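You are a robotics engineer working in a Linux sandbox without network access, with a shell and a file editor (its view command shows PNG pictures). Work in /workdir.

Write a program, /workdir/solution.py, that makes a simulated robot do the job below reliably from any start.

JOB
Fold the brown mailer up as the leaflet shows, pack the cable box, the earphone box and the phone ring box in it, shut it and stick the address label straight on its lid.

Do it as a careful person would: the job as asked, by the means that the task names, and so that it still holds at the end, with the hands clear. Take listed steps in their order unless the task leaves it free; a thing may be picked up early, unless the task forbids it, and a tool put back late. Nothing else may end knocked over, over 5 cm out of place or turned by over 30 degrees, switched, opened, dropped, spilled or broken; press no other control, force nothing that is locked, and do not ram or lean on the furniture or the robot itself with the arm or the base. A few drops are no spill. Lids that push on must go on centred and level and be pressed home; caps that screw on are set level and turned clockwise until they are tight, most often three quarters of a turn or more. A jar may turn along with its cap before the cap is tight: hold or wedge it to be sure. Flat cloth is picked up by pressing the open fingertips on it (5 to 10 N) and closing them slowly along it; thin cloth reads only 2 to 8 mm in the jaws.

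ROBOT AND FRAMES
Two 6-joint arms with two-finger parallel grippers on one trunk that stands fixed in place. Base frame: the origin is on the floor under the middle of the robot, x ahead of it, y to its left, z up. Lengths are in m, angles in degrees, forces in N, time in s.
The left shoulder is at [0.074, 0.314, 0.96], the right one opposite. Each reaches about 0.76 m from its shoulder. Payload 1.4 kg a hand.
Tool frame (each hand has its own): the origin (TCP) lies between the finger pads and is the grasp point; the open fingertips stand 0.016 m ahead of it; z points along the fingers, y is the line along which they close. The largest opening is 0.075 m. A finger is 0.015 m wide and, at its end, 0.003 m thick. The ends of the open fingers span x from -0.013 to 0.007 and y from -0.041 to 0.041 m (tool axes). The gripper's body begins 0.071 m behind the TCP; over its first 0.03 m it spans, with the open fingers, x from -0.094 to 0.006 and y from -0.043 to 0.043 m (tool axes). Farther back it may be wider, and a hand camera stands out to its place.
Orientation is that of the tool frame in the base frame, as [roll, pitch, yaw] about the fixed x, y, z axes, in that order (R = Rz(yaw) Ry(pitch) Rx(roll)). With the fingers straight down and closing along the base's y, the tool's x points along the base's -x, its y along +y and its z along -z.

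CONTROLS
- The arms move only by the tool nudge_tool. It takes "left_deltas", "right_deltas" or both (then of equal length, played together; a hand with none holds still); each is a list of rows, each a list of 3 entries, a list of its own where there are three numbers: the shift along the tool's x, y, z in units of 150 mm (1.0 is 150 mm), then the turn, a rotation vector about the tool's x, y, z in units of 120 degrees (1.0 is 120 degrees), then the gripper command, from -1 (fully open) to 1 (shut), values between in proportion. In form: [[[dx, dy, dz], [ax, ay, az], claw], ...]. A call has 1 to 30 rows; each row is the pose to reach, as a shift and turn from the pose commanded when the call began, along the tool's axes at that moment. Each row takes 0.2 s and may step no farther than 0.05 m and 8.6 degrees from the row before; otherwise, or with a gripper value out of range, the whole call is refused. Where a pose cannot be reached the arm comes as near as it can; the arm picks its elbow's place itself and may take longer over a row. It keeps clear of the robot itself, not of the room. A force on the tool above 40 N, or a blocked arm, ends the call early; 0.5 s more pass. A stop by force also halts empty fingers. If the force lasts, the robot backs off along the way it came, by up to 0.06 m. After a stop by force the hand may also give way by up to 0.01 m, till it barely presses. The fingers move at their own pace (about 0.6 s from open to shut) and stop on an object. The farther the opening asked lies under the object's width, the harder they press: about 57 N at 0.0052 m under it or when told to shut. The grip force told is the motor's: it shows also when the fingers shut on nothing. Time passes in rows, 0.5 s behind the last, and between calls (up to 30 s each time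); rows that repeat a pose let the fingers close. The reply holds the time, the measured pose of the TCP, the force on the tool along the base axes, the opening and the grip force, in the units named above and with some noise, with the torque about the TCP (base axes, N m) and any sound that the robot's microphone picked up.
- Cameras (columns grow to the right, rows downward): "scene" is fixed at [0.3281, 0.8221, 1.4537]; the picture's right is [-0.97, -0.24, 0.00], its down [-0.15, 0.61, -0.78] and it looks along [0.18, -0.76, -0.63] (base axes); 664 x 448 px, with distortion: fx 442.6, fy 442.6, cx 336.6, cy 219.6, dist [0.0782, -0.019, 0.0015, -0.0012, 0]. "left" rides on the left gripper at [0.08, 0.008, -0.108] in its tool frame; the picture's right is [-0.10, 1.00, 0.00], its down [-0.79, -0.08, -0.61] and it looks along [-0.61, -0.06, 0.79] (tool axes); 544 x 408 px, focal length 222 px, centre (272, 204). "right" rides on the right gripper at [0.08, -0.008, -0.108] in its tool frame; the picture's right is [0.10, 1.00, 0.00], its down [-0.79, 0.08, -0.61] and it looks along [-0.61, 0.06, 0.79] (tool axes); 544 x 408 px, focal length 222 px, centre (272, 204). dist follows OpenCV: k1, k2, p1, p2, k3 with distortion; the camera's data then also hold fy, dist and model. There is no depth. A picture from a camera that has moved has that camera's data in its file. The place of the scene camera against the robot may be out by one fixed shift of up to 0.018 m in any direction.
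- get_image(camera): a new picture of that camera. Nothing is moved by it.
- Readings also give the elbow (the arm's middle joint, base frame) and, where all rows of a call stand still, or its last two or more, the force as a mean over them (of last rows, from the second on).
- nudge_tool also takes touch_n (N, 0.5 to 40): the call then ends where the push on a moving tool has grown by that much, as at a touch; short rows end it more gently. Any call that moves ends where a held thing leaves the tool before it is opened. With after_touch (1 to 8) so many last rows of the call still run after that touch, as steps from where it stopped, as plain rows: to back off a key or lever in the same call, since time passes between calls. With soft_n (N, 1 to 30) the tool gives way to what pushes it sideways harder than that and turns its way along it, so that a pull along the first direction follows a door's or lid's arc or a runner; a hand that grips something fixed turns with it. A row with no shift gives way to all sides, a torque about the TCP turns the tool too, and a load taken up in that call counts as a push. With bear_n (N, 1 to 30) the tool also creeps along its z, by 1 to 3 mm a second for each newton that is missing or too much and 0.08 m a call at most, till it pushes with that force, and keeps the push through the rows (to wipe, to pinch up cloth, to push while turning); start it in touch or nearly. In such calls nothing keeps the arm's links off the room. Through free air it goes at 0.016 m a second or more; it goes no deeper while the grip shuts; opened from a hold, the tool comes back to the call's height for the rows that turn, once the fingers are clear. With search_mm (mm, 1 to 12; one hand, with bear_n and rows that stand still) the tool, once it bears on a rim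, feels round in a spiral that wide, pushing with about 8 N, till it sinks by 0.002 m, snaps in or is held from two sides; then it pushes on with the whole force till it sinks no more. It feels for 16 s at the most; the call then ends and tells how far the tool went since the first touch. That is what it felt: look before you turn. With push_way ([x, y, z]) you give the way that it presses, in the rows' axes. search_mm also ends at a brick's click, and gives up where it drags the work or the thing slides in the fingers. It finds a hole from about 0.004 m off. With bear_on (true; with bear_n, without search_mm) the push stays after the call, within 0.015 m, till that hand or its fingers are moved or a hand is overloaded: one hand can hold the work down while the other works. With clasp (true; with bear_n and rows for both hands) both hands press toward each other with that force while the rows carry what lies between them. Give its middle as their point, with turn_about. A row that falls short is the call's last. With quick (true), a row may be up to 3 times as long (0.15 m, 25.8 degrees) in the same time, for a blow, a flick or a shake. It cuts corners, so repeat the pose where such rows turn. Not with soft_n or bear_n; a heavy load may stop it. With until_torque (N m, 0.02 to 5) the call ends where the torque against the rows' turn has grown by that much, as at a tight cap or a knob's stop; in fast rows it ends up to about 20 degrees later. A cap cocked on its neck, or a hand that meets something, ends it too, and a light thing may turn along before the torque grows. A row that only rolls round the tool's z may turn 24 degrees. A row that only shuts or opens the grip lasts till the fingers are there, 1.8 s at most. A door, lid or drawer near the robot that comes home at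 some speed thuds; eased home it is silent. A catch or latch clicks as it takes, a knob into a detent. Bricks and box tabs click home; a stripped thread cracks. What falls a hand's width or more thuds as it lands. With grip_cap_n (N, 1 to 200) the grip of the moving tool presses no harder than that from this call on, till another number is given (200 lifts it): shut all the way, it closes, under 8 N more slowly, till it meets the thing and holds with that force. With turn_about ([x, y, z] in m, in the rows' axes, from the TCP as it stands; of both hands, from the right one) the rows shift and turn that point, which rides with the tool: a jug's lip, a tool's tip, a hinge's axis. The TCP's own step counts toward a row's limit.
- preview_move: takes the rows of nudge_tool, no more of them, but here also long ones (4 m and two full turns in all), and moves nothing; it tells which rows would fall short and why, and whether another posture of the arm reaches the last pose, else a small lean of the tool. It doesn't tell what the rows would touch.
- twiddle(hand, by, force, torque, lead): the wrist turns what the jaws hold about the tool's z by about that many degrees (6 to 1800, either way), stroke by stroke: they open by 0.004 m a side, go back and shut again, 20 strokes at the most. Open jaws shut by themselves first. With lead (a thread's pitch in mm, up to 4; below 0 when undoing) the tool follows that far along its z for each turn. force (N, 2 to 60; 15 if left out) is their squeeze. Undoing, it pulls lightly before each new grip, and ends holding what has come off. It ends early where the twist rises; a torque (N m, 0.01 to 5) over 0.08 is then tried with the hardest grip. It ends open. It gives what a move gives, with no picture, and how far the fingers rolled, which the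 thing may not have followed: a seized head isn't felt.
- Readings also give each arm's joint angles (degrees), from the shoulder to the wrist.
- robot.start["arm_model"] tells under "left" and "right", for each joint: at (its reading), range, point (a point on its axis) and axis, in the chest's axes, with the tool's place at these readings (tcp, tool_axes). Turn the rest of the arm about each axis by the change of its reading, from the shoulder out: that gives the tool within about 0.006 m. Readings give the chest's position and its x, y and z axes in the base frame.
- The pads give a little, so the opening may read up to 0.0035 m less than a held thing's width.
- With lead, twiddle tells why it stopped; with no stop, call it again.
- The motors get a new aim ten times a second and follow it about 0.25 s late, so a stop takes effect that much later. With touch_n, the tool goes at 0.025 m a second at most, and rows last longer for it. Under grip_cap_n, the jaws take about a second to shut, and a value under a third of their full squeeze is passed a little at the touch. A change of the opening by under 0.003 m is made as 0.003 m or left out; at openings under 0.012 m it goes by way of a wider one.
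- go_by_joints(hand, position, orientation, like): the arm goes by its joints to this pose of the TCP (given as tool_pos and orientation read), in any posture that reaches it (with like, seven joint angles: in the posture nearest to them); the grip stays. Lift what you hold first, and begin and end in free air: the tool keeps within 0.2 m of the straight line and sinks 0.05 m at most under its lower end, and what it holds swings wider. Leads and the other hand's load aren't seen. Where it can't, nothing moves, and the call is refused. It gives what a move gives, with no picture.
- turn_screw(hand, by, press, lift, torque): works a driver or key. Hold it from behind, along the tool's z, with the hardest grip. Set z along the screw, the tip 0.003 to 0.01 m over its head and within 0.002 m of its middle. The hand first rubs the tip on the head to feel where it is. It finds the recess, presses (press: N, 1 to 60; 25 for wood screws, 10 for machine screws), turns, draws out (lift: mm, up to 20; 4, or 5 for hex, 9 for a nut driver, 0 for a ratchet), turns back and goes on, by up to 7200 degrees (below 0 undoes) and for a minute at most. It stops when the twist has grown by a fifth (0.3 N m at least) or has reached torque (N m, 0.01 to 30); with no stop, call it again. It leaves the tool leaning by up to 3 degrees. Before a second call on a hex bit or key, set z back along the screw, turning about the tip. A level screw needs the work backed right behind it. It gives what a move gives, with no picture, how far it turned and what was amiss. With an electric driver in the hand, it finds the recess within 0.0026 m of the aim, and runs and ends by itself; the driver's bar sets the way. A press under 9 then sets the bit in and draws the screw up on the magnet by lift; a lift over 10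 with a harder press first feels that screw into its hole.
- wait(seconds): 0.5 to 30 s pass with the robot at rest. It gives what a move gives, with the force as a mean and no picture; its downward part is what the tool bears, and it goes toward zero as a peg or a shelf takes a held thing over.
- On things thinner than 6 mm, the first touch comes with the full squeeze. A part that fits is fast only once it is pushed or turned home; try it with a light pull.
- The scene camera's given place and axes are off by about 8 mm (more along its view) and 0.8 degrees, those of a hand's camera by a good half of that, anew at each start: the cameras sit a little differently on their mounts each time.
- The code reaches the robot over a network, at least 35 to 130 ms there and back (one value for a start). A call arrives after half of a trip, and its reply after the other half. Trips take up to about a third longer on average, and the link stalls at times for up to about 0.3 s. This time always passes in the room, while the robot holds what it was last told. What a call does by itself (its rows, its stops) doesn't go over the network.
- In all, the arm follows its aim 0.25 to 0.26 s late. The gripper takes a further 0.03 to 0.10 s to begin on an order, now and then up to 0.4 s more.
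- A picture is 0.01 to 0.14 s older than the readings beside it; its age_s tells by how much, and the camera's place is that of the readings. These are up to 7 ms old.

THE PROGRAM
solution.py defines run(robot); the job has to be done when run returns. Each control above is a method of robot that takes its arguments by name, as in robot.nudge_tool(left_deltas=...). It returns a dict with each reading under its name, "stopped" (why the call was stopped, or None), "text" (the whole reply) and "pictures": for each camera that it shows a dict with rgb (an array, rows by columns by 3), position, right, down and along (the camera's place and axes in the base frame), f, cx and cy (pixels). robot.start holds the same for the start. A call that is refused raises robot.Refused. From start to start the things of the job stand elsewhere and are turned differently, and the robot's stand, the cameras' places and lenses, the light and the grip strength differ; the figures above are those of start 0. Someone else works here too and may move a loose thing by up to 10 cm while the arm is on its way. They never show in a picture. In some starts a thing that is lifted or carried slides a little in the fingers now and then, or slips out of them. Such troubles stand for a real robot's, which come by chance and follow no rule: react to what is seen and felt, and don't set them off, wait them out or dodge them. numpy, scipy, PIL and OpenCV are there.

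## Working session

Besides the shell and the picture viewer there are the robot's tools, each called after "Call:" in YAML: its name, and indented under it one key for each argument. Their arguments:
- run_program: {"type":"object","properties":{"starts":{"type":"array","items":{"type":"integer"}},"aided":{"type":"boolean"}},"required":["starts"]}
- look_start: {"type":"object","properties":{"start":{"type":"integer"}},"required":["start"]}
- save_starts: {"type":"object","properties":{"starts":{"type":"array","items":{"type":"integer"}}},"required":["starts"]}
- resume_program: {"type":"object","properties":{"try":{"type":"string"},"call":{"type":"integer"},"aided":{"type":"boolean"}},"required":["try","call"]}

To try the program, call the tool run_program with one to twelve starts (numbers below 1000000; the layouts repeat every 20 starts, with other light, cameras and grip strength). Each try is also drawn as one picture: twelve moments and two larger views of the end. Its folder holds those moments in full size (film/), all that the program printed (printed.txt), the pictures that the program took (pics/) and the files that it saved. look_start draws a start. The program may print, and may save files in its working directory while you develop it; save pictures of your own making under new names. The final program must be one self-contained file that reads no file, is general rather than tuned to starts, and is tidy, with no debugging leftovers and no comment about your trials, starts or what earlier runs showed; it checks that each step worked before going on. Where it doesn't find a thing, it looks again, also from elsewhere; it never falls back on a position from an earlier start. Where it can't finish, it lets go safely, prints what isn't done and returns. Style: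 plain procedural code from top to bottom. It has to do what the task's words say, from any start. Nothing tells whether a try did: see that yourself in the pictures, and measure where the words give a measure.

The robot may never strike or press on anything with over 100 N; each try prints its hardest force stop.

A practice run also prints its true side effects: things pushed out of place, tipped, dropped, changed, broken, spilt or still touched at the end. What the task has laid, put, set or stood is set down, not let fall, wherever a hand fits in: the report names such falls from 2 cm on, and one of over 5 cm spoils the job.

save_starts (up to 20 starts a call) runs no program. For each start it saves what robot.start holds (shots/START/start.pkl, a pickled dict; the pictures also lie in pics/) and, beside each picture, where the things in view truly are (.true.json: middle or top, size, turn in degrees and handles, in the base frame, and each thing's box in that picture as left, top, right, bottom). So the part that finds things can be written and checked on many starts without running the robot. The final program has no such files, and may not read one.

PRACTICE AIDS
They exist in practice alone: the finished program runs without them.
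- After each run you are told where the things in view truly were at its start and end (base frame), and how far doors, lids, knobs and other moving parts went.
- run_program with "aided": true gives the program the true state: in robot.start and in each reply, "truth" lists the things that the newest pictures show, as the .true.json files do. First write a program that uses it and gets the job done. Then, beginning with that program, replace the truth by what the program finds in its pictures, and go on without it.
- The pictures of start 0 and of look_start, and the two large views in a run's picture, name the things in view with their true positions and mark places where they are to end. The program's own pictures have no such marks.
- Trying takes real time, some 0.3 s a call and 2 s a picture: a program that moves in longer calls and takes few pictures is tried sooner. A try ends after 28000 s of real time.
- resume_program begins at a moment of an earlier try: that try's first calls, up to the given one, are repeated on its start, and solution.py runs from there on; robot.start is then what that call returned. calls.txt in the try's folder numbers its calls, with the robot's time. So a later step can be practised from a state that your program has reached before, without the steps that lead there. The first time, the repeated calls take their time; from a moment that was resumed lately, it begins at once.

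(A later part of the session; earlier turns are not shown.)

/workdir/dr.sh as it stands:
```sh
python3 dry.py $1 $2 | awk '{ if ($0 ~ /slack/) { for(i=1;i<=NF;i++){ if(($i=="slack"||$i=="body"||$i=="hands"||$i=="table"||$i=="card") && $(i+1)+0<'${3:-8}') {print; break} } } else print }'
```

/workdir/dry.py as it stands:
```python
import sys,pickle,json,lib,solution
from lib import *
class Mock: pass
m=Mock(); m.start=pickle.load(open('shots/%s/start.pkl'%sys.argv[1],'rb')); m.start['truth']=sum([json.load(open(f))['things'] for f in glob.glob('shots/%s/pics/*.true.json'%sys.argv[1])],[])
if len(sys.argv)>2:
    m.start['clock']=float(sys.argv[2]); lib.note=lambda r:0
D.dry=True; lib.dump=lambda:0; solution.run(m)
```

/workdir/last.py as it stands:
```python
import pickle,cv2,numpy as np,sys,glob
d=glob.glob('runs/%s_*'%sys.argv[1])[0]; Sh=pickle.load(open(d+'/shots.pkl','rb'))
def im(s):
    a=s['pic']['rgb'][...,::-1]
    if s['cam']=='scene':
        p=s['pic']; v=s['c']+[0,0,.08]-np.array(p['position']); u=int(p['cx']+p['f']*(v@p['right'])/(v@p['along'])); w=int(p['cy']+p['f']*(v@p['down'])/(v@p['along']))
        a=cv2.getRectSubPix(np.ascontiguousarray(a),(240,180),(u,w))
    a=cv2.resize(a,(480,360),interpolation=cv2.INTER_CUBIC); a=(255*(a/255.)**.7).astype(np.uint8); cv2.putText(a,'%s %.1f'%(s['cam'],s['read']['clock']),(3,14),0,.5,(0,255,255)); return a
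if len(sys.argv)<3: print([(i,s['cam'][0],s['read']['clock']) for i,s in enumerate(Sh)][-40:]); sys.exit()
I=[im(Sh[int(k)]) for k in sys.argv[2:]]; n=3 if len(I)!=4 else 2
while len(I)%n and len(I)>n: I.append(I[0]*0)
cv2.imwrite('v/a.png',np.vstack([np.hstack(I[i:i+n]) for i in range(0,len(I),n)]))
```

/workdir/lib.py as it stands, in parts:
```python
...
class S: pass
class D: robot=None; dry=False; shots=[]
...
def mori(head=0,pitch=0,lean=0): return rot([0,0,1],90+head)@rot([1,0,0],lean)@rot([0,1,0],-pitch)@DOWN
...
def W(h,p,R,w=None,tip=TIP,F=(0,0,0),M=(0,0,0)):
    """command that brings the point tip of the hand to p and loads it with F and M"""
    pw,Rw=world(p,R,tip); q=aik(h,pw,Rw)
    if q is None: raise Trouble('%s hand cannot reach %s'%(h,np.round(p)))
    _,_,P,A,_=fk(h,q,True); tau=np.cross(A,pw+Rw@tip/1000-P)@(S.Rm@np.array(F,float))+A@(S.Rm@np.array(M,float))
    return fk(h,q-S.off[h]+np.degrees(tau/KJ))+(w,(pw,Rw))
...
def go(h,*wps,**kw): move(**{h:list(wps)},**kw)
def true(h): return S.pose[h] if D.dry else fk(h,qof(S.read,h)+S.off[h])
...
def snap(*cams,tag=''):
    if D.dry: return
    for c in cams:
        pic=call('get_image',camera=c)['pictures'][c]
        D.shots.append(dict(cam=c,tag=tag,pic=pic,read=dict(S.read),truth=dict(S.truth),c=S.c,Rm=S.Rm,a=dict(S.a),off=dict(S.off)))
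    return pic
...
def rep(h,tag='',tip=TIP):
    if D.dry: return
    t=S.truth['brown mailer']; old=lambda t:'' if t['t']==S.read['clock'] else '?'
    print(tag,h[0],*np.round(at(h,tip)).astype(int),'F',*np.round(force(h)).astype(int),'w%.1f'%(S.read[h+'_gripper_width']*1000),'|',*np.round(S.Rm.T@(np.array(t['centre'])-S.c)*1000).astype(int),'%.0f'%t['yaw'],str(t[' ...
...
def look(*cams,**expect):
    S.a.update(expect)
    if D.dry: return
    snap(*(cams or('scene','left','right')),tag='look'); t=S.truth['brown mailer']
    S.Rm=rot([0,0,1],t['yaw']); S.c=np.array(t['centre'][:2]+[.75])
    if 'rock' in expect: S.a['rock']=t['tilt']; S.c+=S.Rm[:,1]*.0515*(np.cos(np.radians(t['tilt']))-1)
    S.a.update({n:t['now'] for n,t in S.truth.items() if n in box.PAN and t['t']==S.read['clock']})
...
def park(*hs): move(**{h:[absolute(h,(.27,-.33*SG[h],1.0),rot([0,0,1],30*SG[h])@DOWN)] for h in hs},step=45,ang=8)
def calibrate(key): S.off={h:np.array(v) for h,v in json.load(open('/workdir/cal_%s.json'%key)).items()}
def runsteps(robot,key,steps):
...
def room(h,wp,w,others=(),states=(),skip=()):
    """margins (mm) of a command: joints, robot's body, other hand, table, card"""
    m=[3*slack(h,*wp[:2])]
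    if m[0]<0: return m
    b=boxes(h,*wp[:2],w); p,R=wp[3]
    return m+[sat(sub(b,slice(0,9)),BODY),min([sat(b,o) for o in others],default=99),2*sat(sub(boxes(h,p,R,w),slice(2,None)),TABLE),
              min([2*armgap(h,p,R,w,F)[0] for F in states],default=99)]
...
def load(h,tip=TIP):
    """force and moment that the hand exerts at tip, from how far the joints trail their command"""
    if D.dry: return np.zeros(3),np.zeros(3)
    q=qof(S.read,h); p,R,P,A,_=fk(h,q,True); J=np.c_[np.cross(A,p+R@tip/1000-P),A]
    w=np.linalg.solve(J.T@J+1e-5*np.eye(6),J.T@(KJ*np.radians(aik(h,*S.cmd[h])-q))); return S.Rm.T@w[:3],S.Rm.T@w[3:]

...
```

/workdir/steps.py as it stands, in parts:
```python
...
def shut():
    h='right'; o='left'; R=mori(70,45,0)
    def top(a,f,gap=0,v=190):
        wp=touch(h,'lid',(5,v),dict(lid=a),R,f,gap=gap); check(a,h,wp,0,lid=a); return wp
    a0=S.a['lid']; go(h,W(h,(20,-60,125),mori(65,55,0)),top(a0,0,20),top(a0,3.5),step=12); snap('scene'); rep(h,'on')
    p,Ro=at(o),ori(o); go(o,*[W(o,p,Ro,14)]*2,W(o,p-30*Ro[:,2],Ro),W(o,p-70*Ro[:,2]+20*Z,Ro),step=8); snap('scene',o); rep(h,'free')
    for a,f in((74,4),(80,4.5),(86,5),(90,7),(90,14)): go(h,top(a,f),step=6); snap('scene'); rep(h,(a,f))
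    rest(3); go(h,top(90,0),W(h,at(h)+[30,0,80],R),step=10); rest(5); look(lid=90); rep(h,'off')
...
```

Call:
resume_program:
  try: "078_start10"
  call: 433
  aided: true

```text
start 10: the program ran to its end; ended at 681 s after 30 calls; force stops 0; side effects: ob box lid is still touched; ob box left dust is still touched; picture: runs/079_start10/film.png
truly, at the start (base frame, m): brown mailer middle [0.42, -0.037, 0.751], turned -96.0 degrees; cable box middle [0.519, 0.364, 0.762], turned 41.0 degrees; brown mailer inside top [0.424, -0.037, 0.753], turned -96.0 degrees; earphone box middle [0.568, 0.303, 0.762], turned 33.0 degrees; phone ring box middle [0.616, 0.242, 0.762], turned 44.0 degrees; address label middle [0.511, -0.415, 0.825], turned -90.0 degrees; brown mailer right front ear middle [0.33, -0.135, 0.751], turned to -0.0 degrees (shut 90.0, open 0.0); brown mailer front wall middle [0.34, -0.028, 0.751], turned to 0.0 degrees (shut 90.0, open 0.0); brown mailer right outer wall middle [0.407, -0.153, 0.751], turned to -0.0 degrees (shut 90.0, open 0.0); brown mailer right wall top middle [0.404, -0.185, 0.751], turned to -0.0 degrees (shut 90.0, open 0.0); brown mailer right inner wall middle [0.4, -0.217, 0.751], turned to -0.0 degrees (shut 90.0, open 0.0); brown mailer left front ear middle [0.353, 0.079, 0.751], turned to -0.0 degrees (shut 90.0, open 0.0); brown mailer right back ear middle [0.487, -0.152, 0.751], turned to 0.0 degrees (shut 90.0, open 0.0); brown mailer back wall middle [0.5, -0.045, 0.751], turned to -0.0 degrees (shut 90.0, open 0.0); brown mailer left outer wall middle [0.433, 0.08, 0.751], turned to -0.0 degrees (shut 90.0, open 0.0); brown mailer left wall top middle [0.436, 0.112, 0.751], turned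 to -0.0 degrees (shut 90.0, open 0.0)
truly, at the end (base frame, m): brown mailer middle [0.404, 0.029, 0.751], turned -99.0 degrees; cable box middle [0.409, 0.076, 0.761], turned -9.0 degrees; earphone box middle [0.394, -0.013, 0.761], turned -10.0 degrees; phone ring box middle [0.402, 0.032, 0.761], turned -9.0 degrees; address label middle [0.511, -0.415, 0.825], turned -90.0 degrees; brown mailer left lid wing middle [0.415, 0.084, 0.825], turned to 172.0 degrees (shut 90.0, open 0.0); brown mailer left wall top middle [0.417, 0.113, 0.809], turned to 93.9 degrees (shut 90.0, open 0.0); brown mailer tuck flap middle [0.359, 0.036, 0.82], turned to 104.7 degrees (shut 90.0, open 0.0); brown mailer lid middle [0.407, 0.028, 0.828], turned to 67.4 degrees (shut 90.0, open 0.0); brown mailer left inner wall middle [0.417, 0.109, 0.781], turned to 85.3 degrees (shut 90.0, open 0.0); brown mailer left outer wall middle [0.418, 0.116, 0.781], turned to 89.5 degrees (shut 90.0, open 0.0); brown mailer right lid wing middle [0.388, -0.042, 0.809], turned to 103.3 degrees (shut 90.0, open 0.0); brown mailer front wall middle [0.353, 0.037, 0.78], turned to 89.9 degrees (shut 90.0, open 0.0); brown mailer right wall top middle [0.39, -0.056, 0.81], turned to 82.3 degrees (shut 90.0, open 0.0); brown mailer right inner wall middle [0.39, -0.052, 0.782], turned to 96.9 degrees (shut 90.0, open 0.0); brown mailer back wall middle [0.454, 0.02, 0.781], turned to 91.3 degrees (shut 90.0, open 0.0)
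truly, parts that move: brown mailer right front ear turns from 90 (shut) to 0 (open) degrees: -0 at the start, -0 to 89.5 on the way, 89.5 at the end; brown mailer front wall turns from 90 (shut) to 0 (open) degrees: 0 at the start, 0 to 89.9 on the way, 89.9 at the end; brown mailer right outer wall turns from 90 (shut) to 0 (open) degrees: -0 at the start, -0 to 89.6 on the way, 89.6 at the end; brown mailer right wall top turns from 90 (shut) to 0 (open) degrees: -0 at the start, -0 to 82.3 on the way, 82.3 at the end; brown mailer right inner wall turns from 90 (shut) to 0 (open) degrees: -0 at the start, -0 to 96.9 on the way, 96.9 at the end; brown mailer left front ear turns from 90 (shut) to 0 (open) degrees: -0 at the start, -0 to -0 on the way, -0 at the end; brown mailer right back ear turns from 90 (shut) to 0 (open) degrees: 0 at the start, 0 to 0 on the way, 0 at the end; brown mailer back wall turns from 90 (shut) to 0 (open) degrees: -0 at the start, -0 to 91.3 on the way, 91.3 at the end
resumed /workdir/st/10_652.00.pkl 652.0
== before lidfold call 434
  best yaw -104 [21. 22. 17.]
folded l -58 8 84 F 1 -1 6 w4.5 | 4 0 3 -100 1 | bw=91 lid=50 lwing=172 rwing=103 tuck=94
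(51, 100) r 1 -45 95 F 0 -1 0 w0.0 | 4 0 3 -100 1? | bw=91 lid=51 lwing=172 rwing=103 tuck=103
(51, 110) r 2 -38 92 F 2 -3 2 w0.0 | 2 -1 2 -101 0 | bw=91 lid=51 lwing=172 rwing=103 tuck=116
(52, 120) r -1 -35 91 F 1 -6 0 w0.0 | 0 2 1 -100 0 | bw=91 lid=52 lwing=172 rwing=103 tuck=116
(56, 120) r -1 -36 86 F -1 -5 -1 w0.0 | -1 3 2 -100 0 | bw=91 lid=56 lwing=172 rwing=103 tuck=116
(60, 120) r -1 -35 81 F 1 -6 0 w0.0 | 0 5 2 -99 1 | bw=91 lid=60 lwing=172 rwing=103 tuck=116
(64, 118) r 0 -37 77 F -1 -5 -2 w0.0 | 0 5 3 -99 1 | bw=91 lid=63 lwing=172 rwing=103 tuck=116
(67, 115) r 0 -38 74 F -1 -5 -1 w0.0 | 1 5 4 -99 1 | bw=91 lid=66 lwing=172 rwing=103 tuck=116
in l -60 5 72 F 2 1 3 w4.5 | 0 0 3 -99 1 | bw=91 lid=67 lwing=172 rwing=103 tuck=105
== before shut call 457
on r 8 -28 95 F -1 2 2 w0.0 | 0 0 3 -99 1? | bw=91 lid=67 lwing=172 rwing=103 tuck=105
  !! ['left'] {'slack': -11, 'body': 88, 'hands': 58}
TROUBLE left hand would fall short: row 15, 16 (row 15: joint 6 at its end (1 is at the shoulder); short by 0.008 m and 0.0 degrees; no clear posture reaches the last pose from here; it does with the tool tur
```

```bash
cd /workdir && python3 - <<'E'
s=open('steps.py').read()
s=s.replace("W(o,p-30*Ro[:,2],Ro),W(o,p-70*Ro[:,2]+20*Z,Ro),step=8)","W(o,p-25*Ro[:,2],Ro),W(o,(-115,-5,90),rot(X,50)@mori(-90,55,0)),step=8); go(o,W(o,(-170,-5,120),mori(-80,35,0)))")
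open('steps.py','w').write(s)
E
c=$(grep "^457 " runs/079_start10/calls.txt | awk '{print $2}'); echo $c; sh dr.sh 10 $c 50 | cut -c1-120 | head -60
```

```text
676.1
resumed /workdir/st/10_676.10.pkl 676.1
== shut
   67.2 slack 59 body 149 hands 73 table 117 card 43(2) fingers
   67.2 slack 55 body 119 hands 66 table 99 card 28(2) fingers lid:0
   74 slack 54 body 112 hands 110 table 90 card 30(2) fingers lid:0
   80 slack 53 body 108 hands 107 table 82 card 32(2) fingers lid:1
   86 slack 52 body 106 hands 116 table 72 card 33(2) fingers lid:0
   90 slack 51 body 100 hands 127 table 67 card 33(2) fingers lid:0
   90 slack 49 body 79 hands 148 table 67 card 33(2) fingers lid:0
   90 slack 52 body 123 hands 102 table 67 card 33(2) fingers lid:0
== end
```

```bash
cd /workdir && cat > lay.py <<'E'
import json,glob,numpy as np
L={}
for k in range(20):
    T={}
    for f in glob.glob('/workdir/shots/%d/pics/*.true.json'%k):
        for t in json.load(open(f))['things']: T[t['name']]=t
    L[k]=T
if __name__=='__main__':
  for k,T in L.items():
    print(k,*['%s %s %.0f'%(n[:7],np.round(np.array(T[n]['centre'][:2])*1000).astype(int),T[n]['yaw']) if n in T else n[:7]+' -' for n in('brown mailer','address label','label feeder','picking tray','leaflet')],sep=' | ')
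  print(sorted(set(n for T in L.values() for n in T))); print(L[0]['address label'],L[0].get('label feeder'),L[0].get('leaflet'),L[0].get('picking tray'))
E
python3 lay.py
```

```text
0 | brown m [441   9] -123 | address [ 511 -315] -90 | label f - | picking - | leaflet -
1 | brown m [418  43] -58 | address [ 454 -355] -88 | label f [ 498 -354] -88 | picking [406 381] -25 | leaflet -
2 | brown m [359  29] -118 | address [ 461 -365] -90 | label f [ 505 -365] -90 | picking [408 349] 139 | leaflet -
3 | brown m [430 -72] -104 | address [ 512 -431] -89 | label f [ 556 -430] -89 | picking [457 272] -116 | leaflet -
4 | brown m [274 -79] -81 | address [ 361 -415] -90 | label f - | picking [321 303] 157 | leaflet -
5 | brown m [360 -32] -121 | address [ 408 -407] -89 | label f - | picking [429 361] -46 | leaflet -
6 | brown m [303  51] -109 | address [ 361 -315] -90 | label f - | picking - | leaflet -
7 | brown m [306  12] -93 | address [ 411 -315] -90 | label f - | picking - | leaflet -
8 | brown m [290  91] -91 | address [ 411 -265] -90 | label f - | picking - | leaflet -
9 | brown m [324 -79] -93 | address [ 411 -415] -90 | label f - | picking - | leaflet -
10 | brown m [420 -37] -96 | address [ 511 -415] -90 | label f - | picking - | leaflet -
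11 | brown m [341  75] -102 | address [ 461 -265] -90 | label f - | picking - | leaflet -
12 | brown m [382 -59] -68 | address [ 411 -415] -90 | label f - | picking - | leaflet -
13 | brown m [286 -81] -104 | address [ 361 -415] -90 | label f - | picking [400 320] 52 | leaflet -
14 | brown m [242 -47] -73 | address [ 361 -365] -90 | label f - | picking - | leaflet -
15 | brown m [249 -83] -104 | address [ 361 -465] -90 | label f - | picking [311 217] 77 | leaflet -
16 | brown m [361 -14] -67 | address [ 454 -407] -103 | label f [ 497 -417] -103 | picking [494 314] 76 | leaflet -
17 | brown m [415  28] -111 | address [ 461 -365] -90 | label f [ 505 -365] -90 | picking [453 378] 123 | leaflet -
18 | brown m [229 -68] -92 | address [ 361 -365] -90 | label f - | picking - | leaflet -
19 | brown m [311  54] -80 | address [ 406 -354] -91 | label f - | picking [410 419] 152 | leaflet -
['address label', 'brown mailer', 'brown mailer back wall', 'brown mailer front wall', 'brown mailer inside', 'brown mailer left back ear', 'brown mailer left front ear', 'brown mailer left inner wall', 'brown mailer left lid wing', 'brown mailer left outer wall', 'brown mailer left wall top', 'brown mailer lid', 'brown mailer right back ear', 'brown mailer right front ear', 'brown mailer right inner wall', 'brown mailer right lid wing', 'brown mailer right outer wall', 'brown mailer right wall top', 'brown mailer tuck flap', 'cable box', 'earphone box', 'label feeder', 'phone ring box', 'picking tray', 'right drawer of the table']
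{'name': 'address label', 'centre': [0.511, -0.315, 0.825], 'size': [0.056, 0.078, 0.0], 'yaw': -90.0, 'tilt': 0, 'foot_top_z': [0.825, 0.826]} None None None
```

Call:
resume_program:
  try: "079_start10"
  call: 457
  aided: true

```text
start 10: the program ran to its end; ended at 711 s after 27 calls; force stops 0; side effects: none; picture: runs/080_start10/film.png
truly, at the start (base frame, m): brown mailer middle [0.42, -0.037, 0.751], turned -96.0 degrees; cable box middle [0.519, 0.364, 0.762], turned 41.0 degrees; brown mailer inside top [0.424, -0.037, 0.753], turned -96.0 degrees; earphone box middle [0.568, 0.303, 0.762], turned 33.0 degrees; phone ring box middle [0.616, 0.242, 0.762], turned 44.0 degrees; address label middle [0.511, -0.415, 0.825], turned -90.0 degrees; brown mailer right front ear middle [0.33, -0.135, 0.751], turned to -0.0 degrees (shut 90.0, open 0.0); brown mailer front wall middle [0.34, -0.028, 0.751], turned to 0.0 degrees (shut 90.0, open 0.0); brown mailer right outer wall middle [0.407, -0.153, 0.751], turned to -0.0 degrees (shut 90.0, open 0.0); brown mailer right wall top middle [0.404, -0.185, 0.751], turned to -0.0 degrees (shut 90.0, open 0.0); brown mailer right inner wall middle [0.4, -0.217, 0.751], turned to -0.0 degrees (shut 90.0, open 0.0); brown mailer left front ear middle [0.353, 0.079, 0.751], turned to -0.0 degrees (shut 90.0, open 0.0); brown mailer right back ear middle [0.487, -0.152, 0.751], turned to 0.0 degrees (shut 90.0, open 0.0); brown mailer back wall middle [0.5, -0.045, 0.751], turned to -0.0 degrees (shut 90.0, open 0.0); brown mailer left outer wall middle [0.433, 0.08, 0.751], turned to -0.0 degrees (shut 90.0, open 0.0); brown mailer left wall top middle [0.436, 0.112, 0.751], turned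 to -0.0 degrees (shut 90.0, open 0.0)
truly, at the end (base frame, m): brown mailer middle [0.401, 0.029, 0.751], turned -99.0 degrees; cable box middle [0.406, 0.074, 0.761], turned -9.0 degrees; earphone box middle [0.391, -0.013, 0.761], turned -10.0 degrees; phone ring box middle [0.4, 0.033, 0.761], turned -9.0 degrees; address label middle [0.511, -0.415, 0.825], turned -90.0 degrees; brown mailer tuck flap middle [0.362, 0.036, 0.85], turned to 99.2 degrees (shut 90.0, open 0.0); brown mailer lid middle [0.412, 0.028, 0.841], turned to 49.5 degrees (shut 90.0, open 0.0); brown mailer right lid wing middle [0.388, -0.042, 0.825], turned to 103.3 degrees (shut 90.0, open 0.0); brown mailer right wall top middle [0.388, -0.055, 0.81], turned to 82.3 degrees (shut 90.0, open 0.0); brown mailer left wall top middle [0.414, 0.114, 0.809], turned to 93.9 degrees (shut 90.0, open 0.0); brown mailer left lid wing middle [0.411, 0.101, 0.825], turned to 103.3 degrees (shut 90.0, open 0.0); brown mailer right inner wall middle [0.388, -0.051, 0.782], turned to 96.9 degrees (shut 90.0, open 0.0); brown mailer left outer wall middle [0.415, 0.117, 0.781], turned to 89.5 degrees (shut 90.0, open 0.0); brown mailer left inner wall middle [0.414, 0.11, 0.781], turned to 85.3 degrees (shut 90.0, open 0.0); brown mailer front wall middle [0.35, 0.038, 0.78], turned to 89.9 degrees (shut 90.0, open 0.0); brown mailer back wall middle [0.451, 0.021, 0.781], turned to 91.2 degrees (shut 90.0, open 0.0)
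truly, parts that move: brown mailer right front ear turns from 90 (shut) to 0 (open) degrees: -0 at the start, -0 to -0 on the way, -0 at the end; brown mailer front wall turns from 90 (shut) to 0 (open) degrees: 0 at the start, 0 to 89.9 on the way, 89.9 at the end; brown mailer right outer wall turns from 90 (shut) to 0 (open) degrees: -0 at the start, -0 to 89.6 on the way, 89.6 at the end; brown mailer right wall top turns from 90 (shut) to 0 (open) degrees: -0 at the start, -0 to 82.3 on the way, 82.3 at the end; brown mailer right inner wall turns from 90 (shut) to 0 (open) degrees: -0 at the start, -0 to 96.9 on the way, 96.9 at the end; brown mailer left front ear turns from 90 (shut) to 0 (open) degrees: -0 at the start, -0 to -0 on the way, -0 at the end; brown mailer right back ear turns from 90 (shut) to 0 (open) degrees: 0 at the start, 0 to 0 on the way, 0 at the end; brown mailer back wall turns from 90 (shut) to 0 (open) degrees: -0 at the start, -0 to 91.3 on the way, 91.2 at the end
resumed /workdir/st/10_676.10.pkl 676.1
== before shut call 458
on r 9 -29 96 F 1 0 1 w0.0 | -1 0 1 -99 0 | bw=91 lid=67 lwing=172 rwing=103 tuck=105
free r 9 -29 95 F 0 0 3 w0.0 | -1 0 1 -99 0? | bw=91 lid=67 lwing=103 rwing=103 tuck=105
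(74, 4) r 11 -34 81 F -1 -1 2 w0.0 | -1 0 1 -99 0? | bw=91 lid=77 lwing=103 rwing=103 tuck=100
(80, 4.5) r 9 -32 76 F 2 0 4 w0.0 | -1 0 1 -99 0? | bw=91 lid=80 lwing=103 rwing=103 tuck=99
(86, 5) r 4 -26 76 F 0 1 4 w0.0 | -1 0 1 -99 0? | bw=91 lid=80 lwing=104 rwing=103 tuck=99
(90, 7) r 1 -21 74 F -1 0 6 w0.0 | -1 0 1 -99 0? | bw=91 lid=80 lwing=104 rwing=103 tuck=99
(90, 14) r 6 -15 70 F 0 0 14 w0.0 | -1 0 1 -99 0? | bw=91 lid=81 lwing=105 rwing=103 tuck=99
off r 35 -12 151 F 1 0 -1 w0.0 | 0 0 1 -99 0 | bw=91 lid=50 lwing=103 rwing=103 tuck=99
== before end call 481
```

```bash
cd /workdir && cat > e5.py <<'E'
from steps import *
from lay import L
from geo import aabb
D.dry=True; S.off={h:np.zeros(6) for h in H}; h='right'
def flatgrip(az,t,cam):
    b=rot(Z,az)@rot(Y,-t)@X; xt=cam*np.cross(Z,b); xt/=np.linalg.norm(xt); return np.array([xt,np.cross(-b,xt),-b]).T
res=[]
for cam in(1,-1):
 for az in range(-200,21,15):
  for t in(12,22,32,45):
    R=flatgrip(az,t,cam); m=[]
    def mg(p,w):
        try: return min(room(h,W(h,p,R,tip=GP),w))
        except Trouble: return -99
    for k in(0,4,6,8,10,11,15,16,18):
        T=L[k]['address label']; S.c=np.array(T['centre'][:2]+[.75]); S.Rm=rot(Z,T['yaw']); m.append(mg((0,-28,75),25))
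    pl=[]
    for yw in(-120,-105,-90,-75,-60):
        S.c=np.array([.40,.03,.75]); S.Rm=rot(Z,yw); pl.append(mg((15,-28,66),10))
    if min(m)>-15 : print(cam,az,t,np.round(m).astype(int).clip(-99,99),np.round(pl).astype(int).clip(-99,99))
E
python3 e5.py
```

```text
1 -185 45 [21 86 86 50 75 27 86 52 86] [-99 -99 -99 -99 -99]
1 -170 22 [51 57 57 28 61 15 57 66 57] [-99 -99 -99 -99 -99]
1 -170 32 [77 65 65 65 91 53 65 93 65] [-99 -99 -99 -99 -99]
1 -170 45 [92 70 70 95 99 82 70 99 70] [-99 -99 -99 -99  -1]
1 -155 12 [31 26 26 41 56 34 14 30 26] [-99 -99 -99 -99 -29]
1 -155 22 [61 32 32 65 79 61 32 60 32] [-99 -99 -99 -99  42]
1 -155 32 [92 50 50 91 99 90 50 91 50] [-99 -99 -99 -99  65]
1 -155 45 [99 61 61 99 99 99 63 99 61] [-99 -99 -99  -8  85]
1 -140 22 [81 21 21 61 99 65 21 76 21] [-99 -99 -99  32  52]
1 -140 32 [99 39 39 77 99 95 37 99 39] [-99 -99 -99  61  71]
1 -140 45 [99 55 50 99 99 99 62 99 50] [-99 -99 -27  80  99]
1 -125 32 [99 11 34 72 99 99  5 99 13] [-99 -99  54  66  57]
1 -125 45 [99 37 50 99 99 99 34 99 44] [-99 -99  74  92  90]
1 -110 45 [99  9 18 79 99 99 10 99 13] [-99  66  87  83  86]
1 -95 45 [99 -7 -6 47 71 85 10 79 -7] [58 84 77 79 89]
-1 -95 45 [ 93  31 -13  33  99  67  57  75  -1] [-99 -99 -73  -8  47]
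-1 -80 32 [95 28  0 14 99 51 37 65  7] [-99 -66   2  51  58]
-1 -80 45 [99 58  6 44 99 78 61 91 35] [-99 -76 -11  43  85]
-1 -65 22 [97  4  3 21 99 51  4 75  4] [-49  18  38  33  56]
-1 -65 32 [99 29 19 40 99 74 29 94 29] [-69  -1  48  52  67]
-1 -65 45 [99 46 46 65 99 99 56 99 46] [-79 -15  40  80  89]
-1 -50 12 [75  0  0 15 44 34  0 63  0] [ -4 -26 -31 -11  29]
-1 -50 22 [94  4  4 52 70 96  4 87  4] [15 40 33 54 84]
-1 -50 32 [99 26 26 58 99 99 26 99 26] [-4 45 47 60 86]
-1 -50 45 [99 50 41 90 99 99 50 99 41] [-18  37  76  84  99]
-1 -35 22 [67 12 12 62 60 72 25 63 12] [39 35 51 78 97]
-1 -35 32 [96 31 31 68 90 99 31 94 31] [43 44 56 80 99]
-1 -35 45 [99 50 46 94 99 99 50 99 50] [34 73 80 96 99]
-1 -20 32 [90 45 45 89 16 90 12 91 45] [43 53 75 99 97]
-1 -20 45 [99 58 58 99 48 99 53 99 58] [73 77 92 99 99]
```

```bash
cd /workdir && cat >> steps.py <<'E'
def flatgrip(az,t,cam=-1):
    b=rot(Z,az)@rot(Y,-t)@X; xt=cam*np.cross(Z,b); xt/=np.linalg.norm(xt); return np.array([xt,np.cross(-b,xt),-b]).T
def lab(tag):
    if D.dry: return
    t=S.truth['address label']; print('  label',tag,S.Rm.T@(np.array(t['centre'])-S.c)*1000,t['yaw'],t['tilt'],t['size'],t['foot_top_z'],'w',S.read['right_gripper_width'],'?'*(t['t']!=S.read['clock']))
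def labelpick():
    h='right'; home=S.c,S.Rm; t=S.truth['address label']; S.c=np.array(t['centre'][:2]+[.75]); S.Rm=rot(Z,t['yaw']); R=flatgrip(-50,22); p=np.array([6,-30,75.]); b=-R[:,2]
    go(h,W(h,p+70*b+50*Z,mori(40,35,0),30,GP),W(h,p+60*b,R,30,GP),step=35); snap(h); go(h,W(h,p+30*b,R,30,GP),step=15); snap(h); go(h,W(h,p,R,30,GP),step=10); snap(h,'scene'); lab('open'); rep(h,'',GP)
    go(h,*[W(h,p,R,0,GP)]*3); snap(h,'scene'); lab('shut')
    go(h,W(h,p+12*Z,R,0,GP),step=4); snap(h,'scene'); lab('up'); go(h,W(h,p+[0,-15,35],R,0,GP),step=6); snap(h,'scene'); lab('up'); rep(h,'',GP)
    go(h,W(h,p+[0,-30,80],R,0,GP),step=15); snap(h,'scene'); lab('off'); rep(h,'',GP); S.c,S.Rm=home
def labeltest0(): calibrate(D.key); park(*H); look()
def labeltest():
    h='right'; o='left'; R=flatgrip(-50,22); p=np.array([6,-30,6.])
    go(o,W(o,(-150,-30,60),mori(-80,40,0),0)); go(h,W(h,p+[120,0,130],R,0,GP),W(h,p+90*Z,R,0,GP),step=30); snap(h,o,'scene'); lab('over'); rep(h,'',GP)
E
cp solution.py solution_dev.py; cat > solution.py <<'E'
import sys; sys.path.insert(0,'/workdir')
from steps import *
def run(robot): runsteps(robot,'10',[labeltest0,labelpick,labeltest])
E
python3 dry.py 10
```

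```text
== labeltest0
== labelpick
== labeltest
== end
```

Call:
run_program:
  starts: [10]
  aided: true

```text
start 10: the program ran to its end; ended at 29 s after 35 calls; force stops 0; side effects: ob label is still touched; picture: runs/081_start10/film.png
truly, at the start (base frame, m): brown mailer middle [0.42, -0.037, 0.751], turned -96.0 degrees; cable box middle [0.519, 0.364, 0.762], turned 41.0 degrees; brown mailer inside top [0.424, -0.037, 0.753], turned -96.0 degrees; earphone box middle [0.568, 0.303, 0.762], turned 33.0 degrees; phone ring box middle [0.616, 0.242, 0.762], turned 44.0 degrees; address label middle [0.511, -0.415, 0.825], turned -90.0 degrees; brown mailer right front ear middle [0.33, -0.135, 0.751], turned to -0.0 degrees (shut 90.0, open 0.0); brown mailer front wall middle [0.34, -0.028, 0.751], turned to 0.0 degrees (shut 90.0, open 0.0); brown mailer right outer wall middle [0.407, -0.153, 0.751], turned to -0.0 degrees (shut 90.0, open 0.0); brown mailer right wall top middle [0.404, -0.185, 0.751], turned to -0.0 degrees (shut 90.0, open 0.0); brown mailer right inner wall middle [0.4, -0.217, 0.751], turned to -0.0 degrees (shut 90.0, open 0.0); brown mailer left front ear middle [0.353, 0.079, 0.751], turned to -0.0 degrees (shut 90.0, open 0.0); brown mailer right back ear middle [0.487, -0.152, 0.751], turned to 0.0 degrees (shut 90.0, open 0.0); brown mailer back wall middle [0.5, -0.045, 0.751], turned to -0.0 degrees (shut 90.0, open 0.0); brown mailer left outer wall middle [0.433, 0.08, 0.751], turned to -0.0 degrees (shut 90.0, open 0.0); brown mailer left wall top middle [0.436, 0.112, 0.751], turned to -0.0 degrees (shut 90.0, open 0.0)
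truly, at the end (base frame, m): brown mailer middle [0.42, -0.037, 0.751], turned -96.0 degrees; cable box middle [0.519, 0.364, 0.762], turned 41.0 degrees; brown mailer inside top [0.424, -0.037, 0.753], turned -96.0 degrees; earphone box middle [0.568, 0.303, 0.762], turned 33.0 degrees; phone ring box middle [0.616, 0.242, 0.762], turned 44.0 degrees; address label middle [0.419, -0.034, 0.831], turned -92.0 degrees; brown mailer left wall top middle [0.436, 0.112, 0.751], turned to -0.0 degrees (shut 90.0, open 0.0); brown mailer left inner wall middle [0.44, 0.144, 0.751], turned to -0.0 degrees (shut 90.0, open 0.0); brown mailer left outer wall middle [0.433, 0.08, 0.751], turned to -0.0 degrees (shut 90.0, open 0.0); brown mailer left front ear middle [0.353, 0.079, 0.751], turned to -0.0 degrees (shut 90.0, open 0.0); brown mailer front wall middle [0.34, -0.028, 0.751], turned to 0.0 degrees (shut 90.0, open 0.0); brown mailer right front ear middle [0.33, -0.135, 0.751], turned to -0.0 degrees (shut 90.0, open 0.0); brown mailer back wall middle [0.5, -0.045, 0.751], turned to -0.0 degrees (shut 90.0, open 0.0); brown mailer left back ear middle [0.51, 0.062, 0.751], turned to 0.0 degrees (shut 90.0, open 0.0); brown mailer right outer wall middle [0.407, -0.153, 0.751], turned to -0.0 degrees (shut 90.0, open 0.0); brown mailer right wall top middle [0.404, -0.185, 0.751], turned to -0.0 degrees (shut 90.0, open 0.0)
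truly, parts that move: brown mailer right front ear turns from 90 (shut) to 0 (open) degrees: -0 at the start, -0 to -0 on the way, -0 at the end; brown mailer front wall turns from 90 (shut) to 0 (open) degrees: 0 at the start, 0 to 0 on the way, 0 at the end; brown mailer right outer wall turns from 90 (shut) to 0 (open) degrees: -0 at the start, -0 to -0 on the way, -0 at the end; brown mailer right wall top turns from 90 (shut) to 0 (open) degrees: -0 at the start, -0 to -0 on the way, -0 at the end; brown mailer right inner wall turns from 90 (shut) to 0 (open) degrees: -0 at the start, -0 to -0 on the way, -0 at the end; brown mailer left front ear turns from 90 (shut) to 0 (open) degrees: -0 at the start, -0 to -0 on the way, -0 at the end; brown mailer right back ear turns from 90 (shut) to 0 (open) degrees: 0 at the start, 0 to 0 on the way, 0 at the end; brown mailer back wall turns from 90 (shut) to 0 (open) degrees: -0 at the start, -0 to -0 on the way, -0 at the end
== before labeltest0 call 1
== before labelpick call 6
  label open [ 0.  0. 75.] -90.0 0 [0.056, 0.078, 0.0] [0.825, 0.826] w 0.0297 
 r 6 -30 79 F 0 0 1 w29.7 | -378 -91 1 -96 0 |
  label shut [-2.  1. 83.] -87.0 13 [0.056, 0.078, 0.0] [0.825, 0.84] w 0.0003 
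  label up [-3. -2. 84.] -87.0 12 [0.056, 0.078, 0.0] [0.824, 0.843] w 0.0003 
  label up [ -3. -17.  99.] -87.0 25 [0.056, 0.078, 0.0] [0.829, 0.868] w 0.0003 
 r 5 -45 110 F 0 0 0 w0.3 | -378 -91 1 -96 0 |
  label off [ -2. -31. 141.] -87.0 25 [0.056, 0.078, 0.0] [0.871, 0.91] w 0.0003 
 r 5 -59 151 F 0 0 0 w0.3 | -378 -91 1 -96 0 |
== before labeltest call 26
  label over [-2.879 -1.308 81.   ] -92.0 26 [0.056, 0.078, 0.0] [0.81, 0.852] w 0.0003 
 r 7 -31 96 F 1 -1 1 w0.3 | 0 0 1 -96 0 |
== before end call 32
```

```bash
cd /workdir && python3 last.py 081; python3 last.py 081 3 4 5 7 9 11 13 15 16
```

```text
[(0, 's', 2.9), (1, 'l', 2.9), (2, 'r', 2.9), (3, 'r', 9.2), (4, 'r', 10.5), (5, 'r', 12.1), (6, 's', 12.1), (7, 'r', 13.7), (8, 's', 13.7), (9, 'r', 15.3), (10, 's', 15.3), (11, 'r', 17.2), (12, 's', 17.2), (13, 'r', 18.8), (14, 's', 18.8), (15, 'r', 26.7), (16, 'l', 26.7), (17, 's', 26.7), (18, 's', 28.1), (19, 'l', 28.1), (20, 'r', 28.1)]
```

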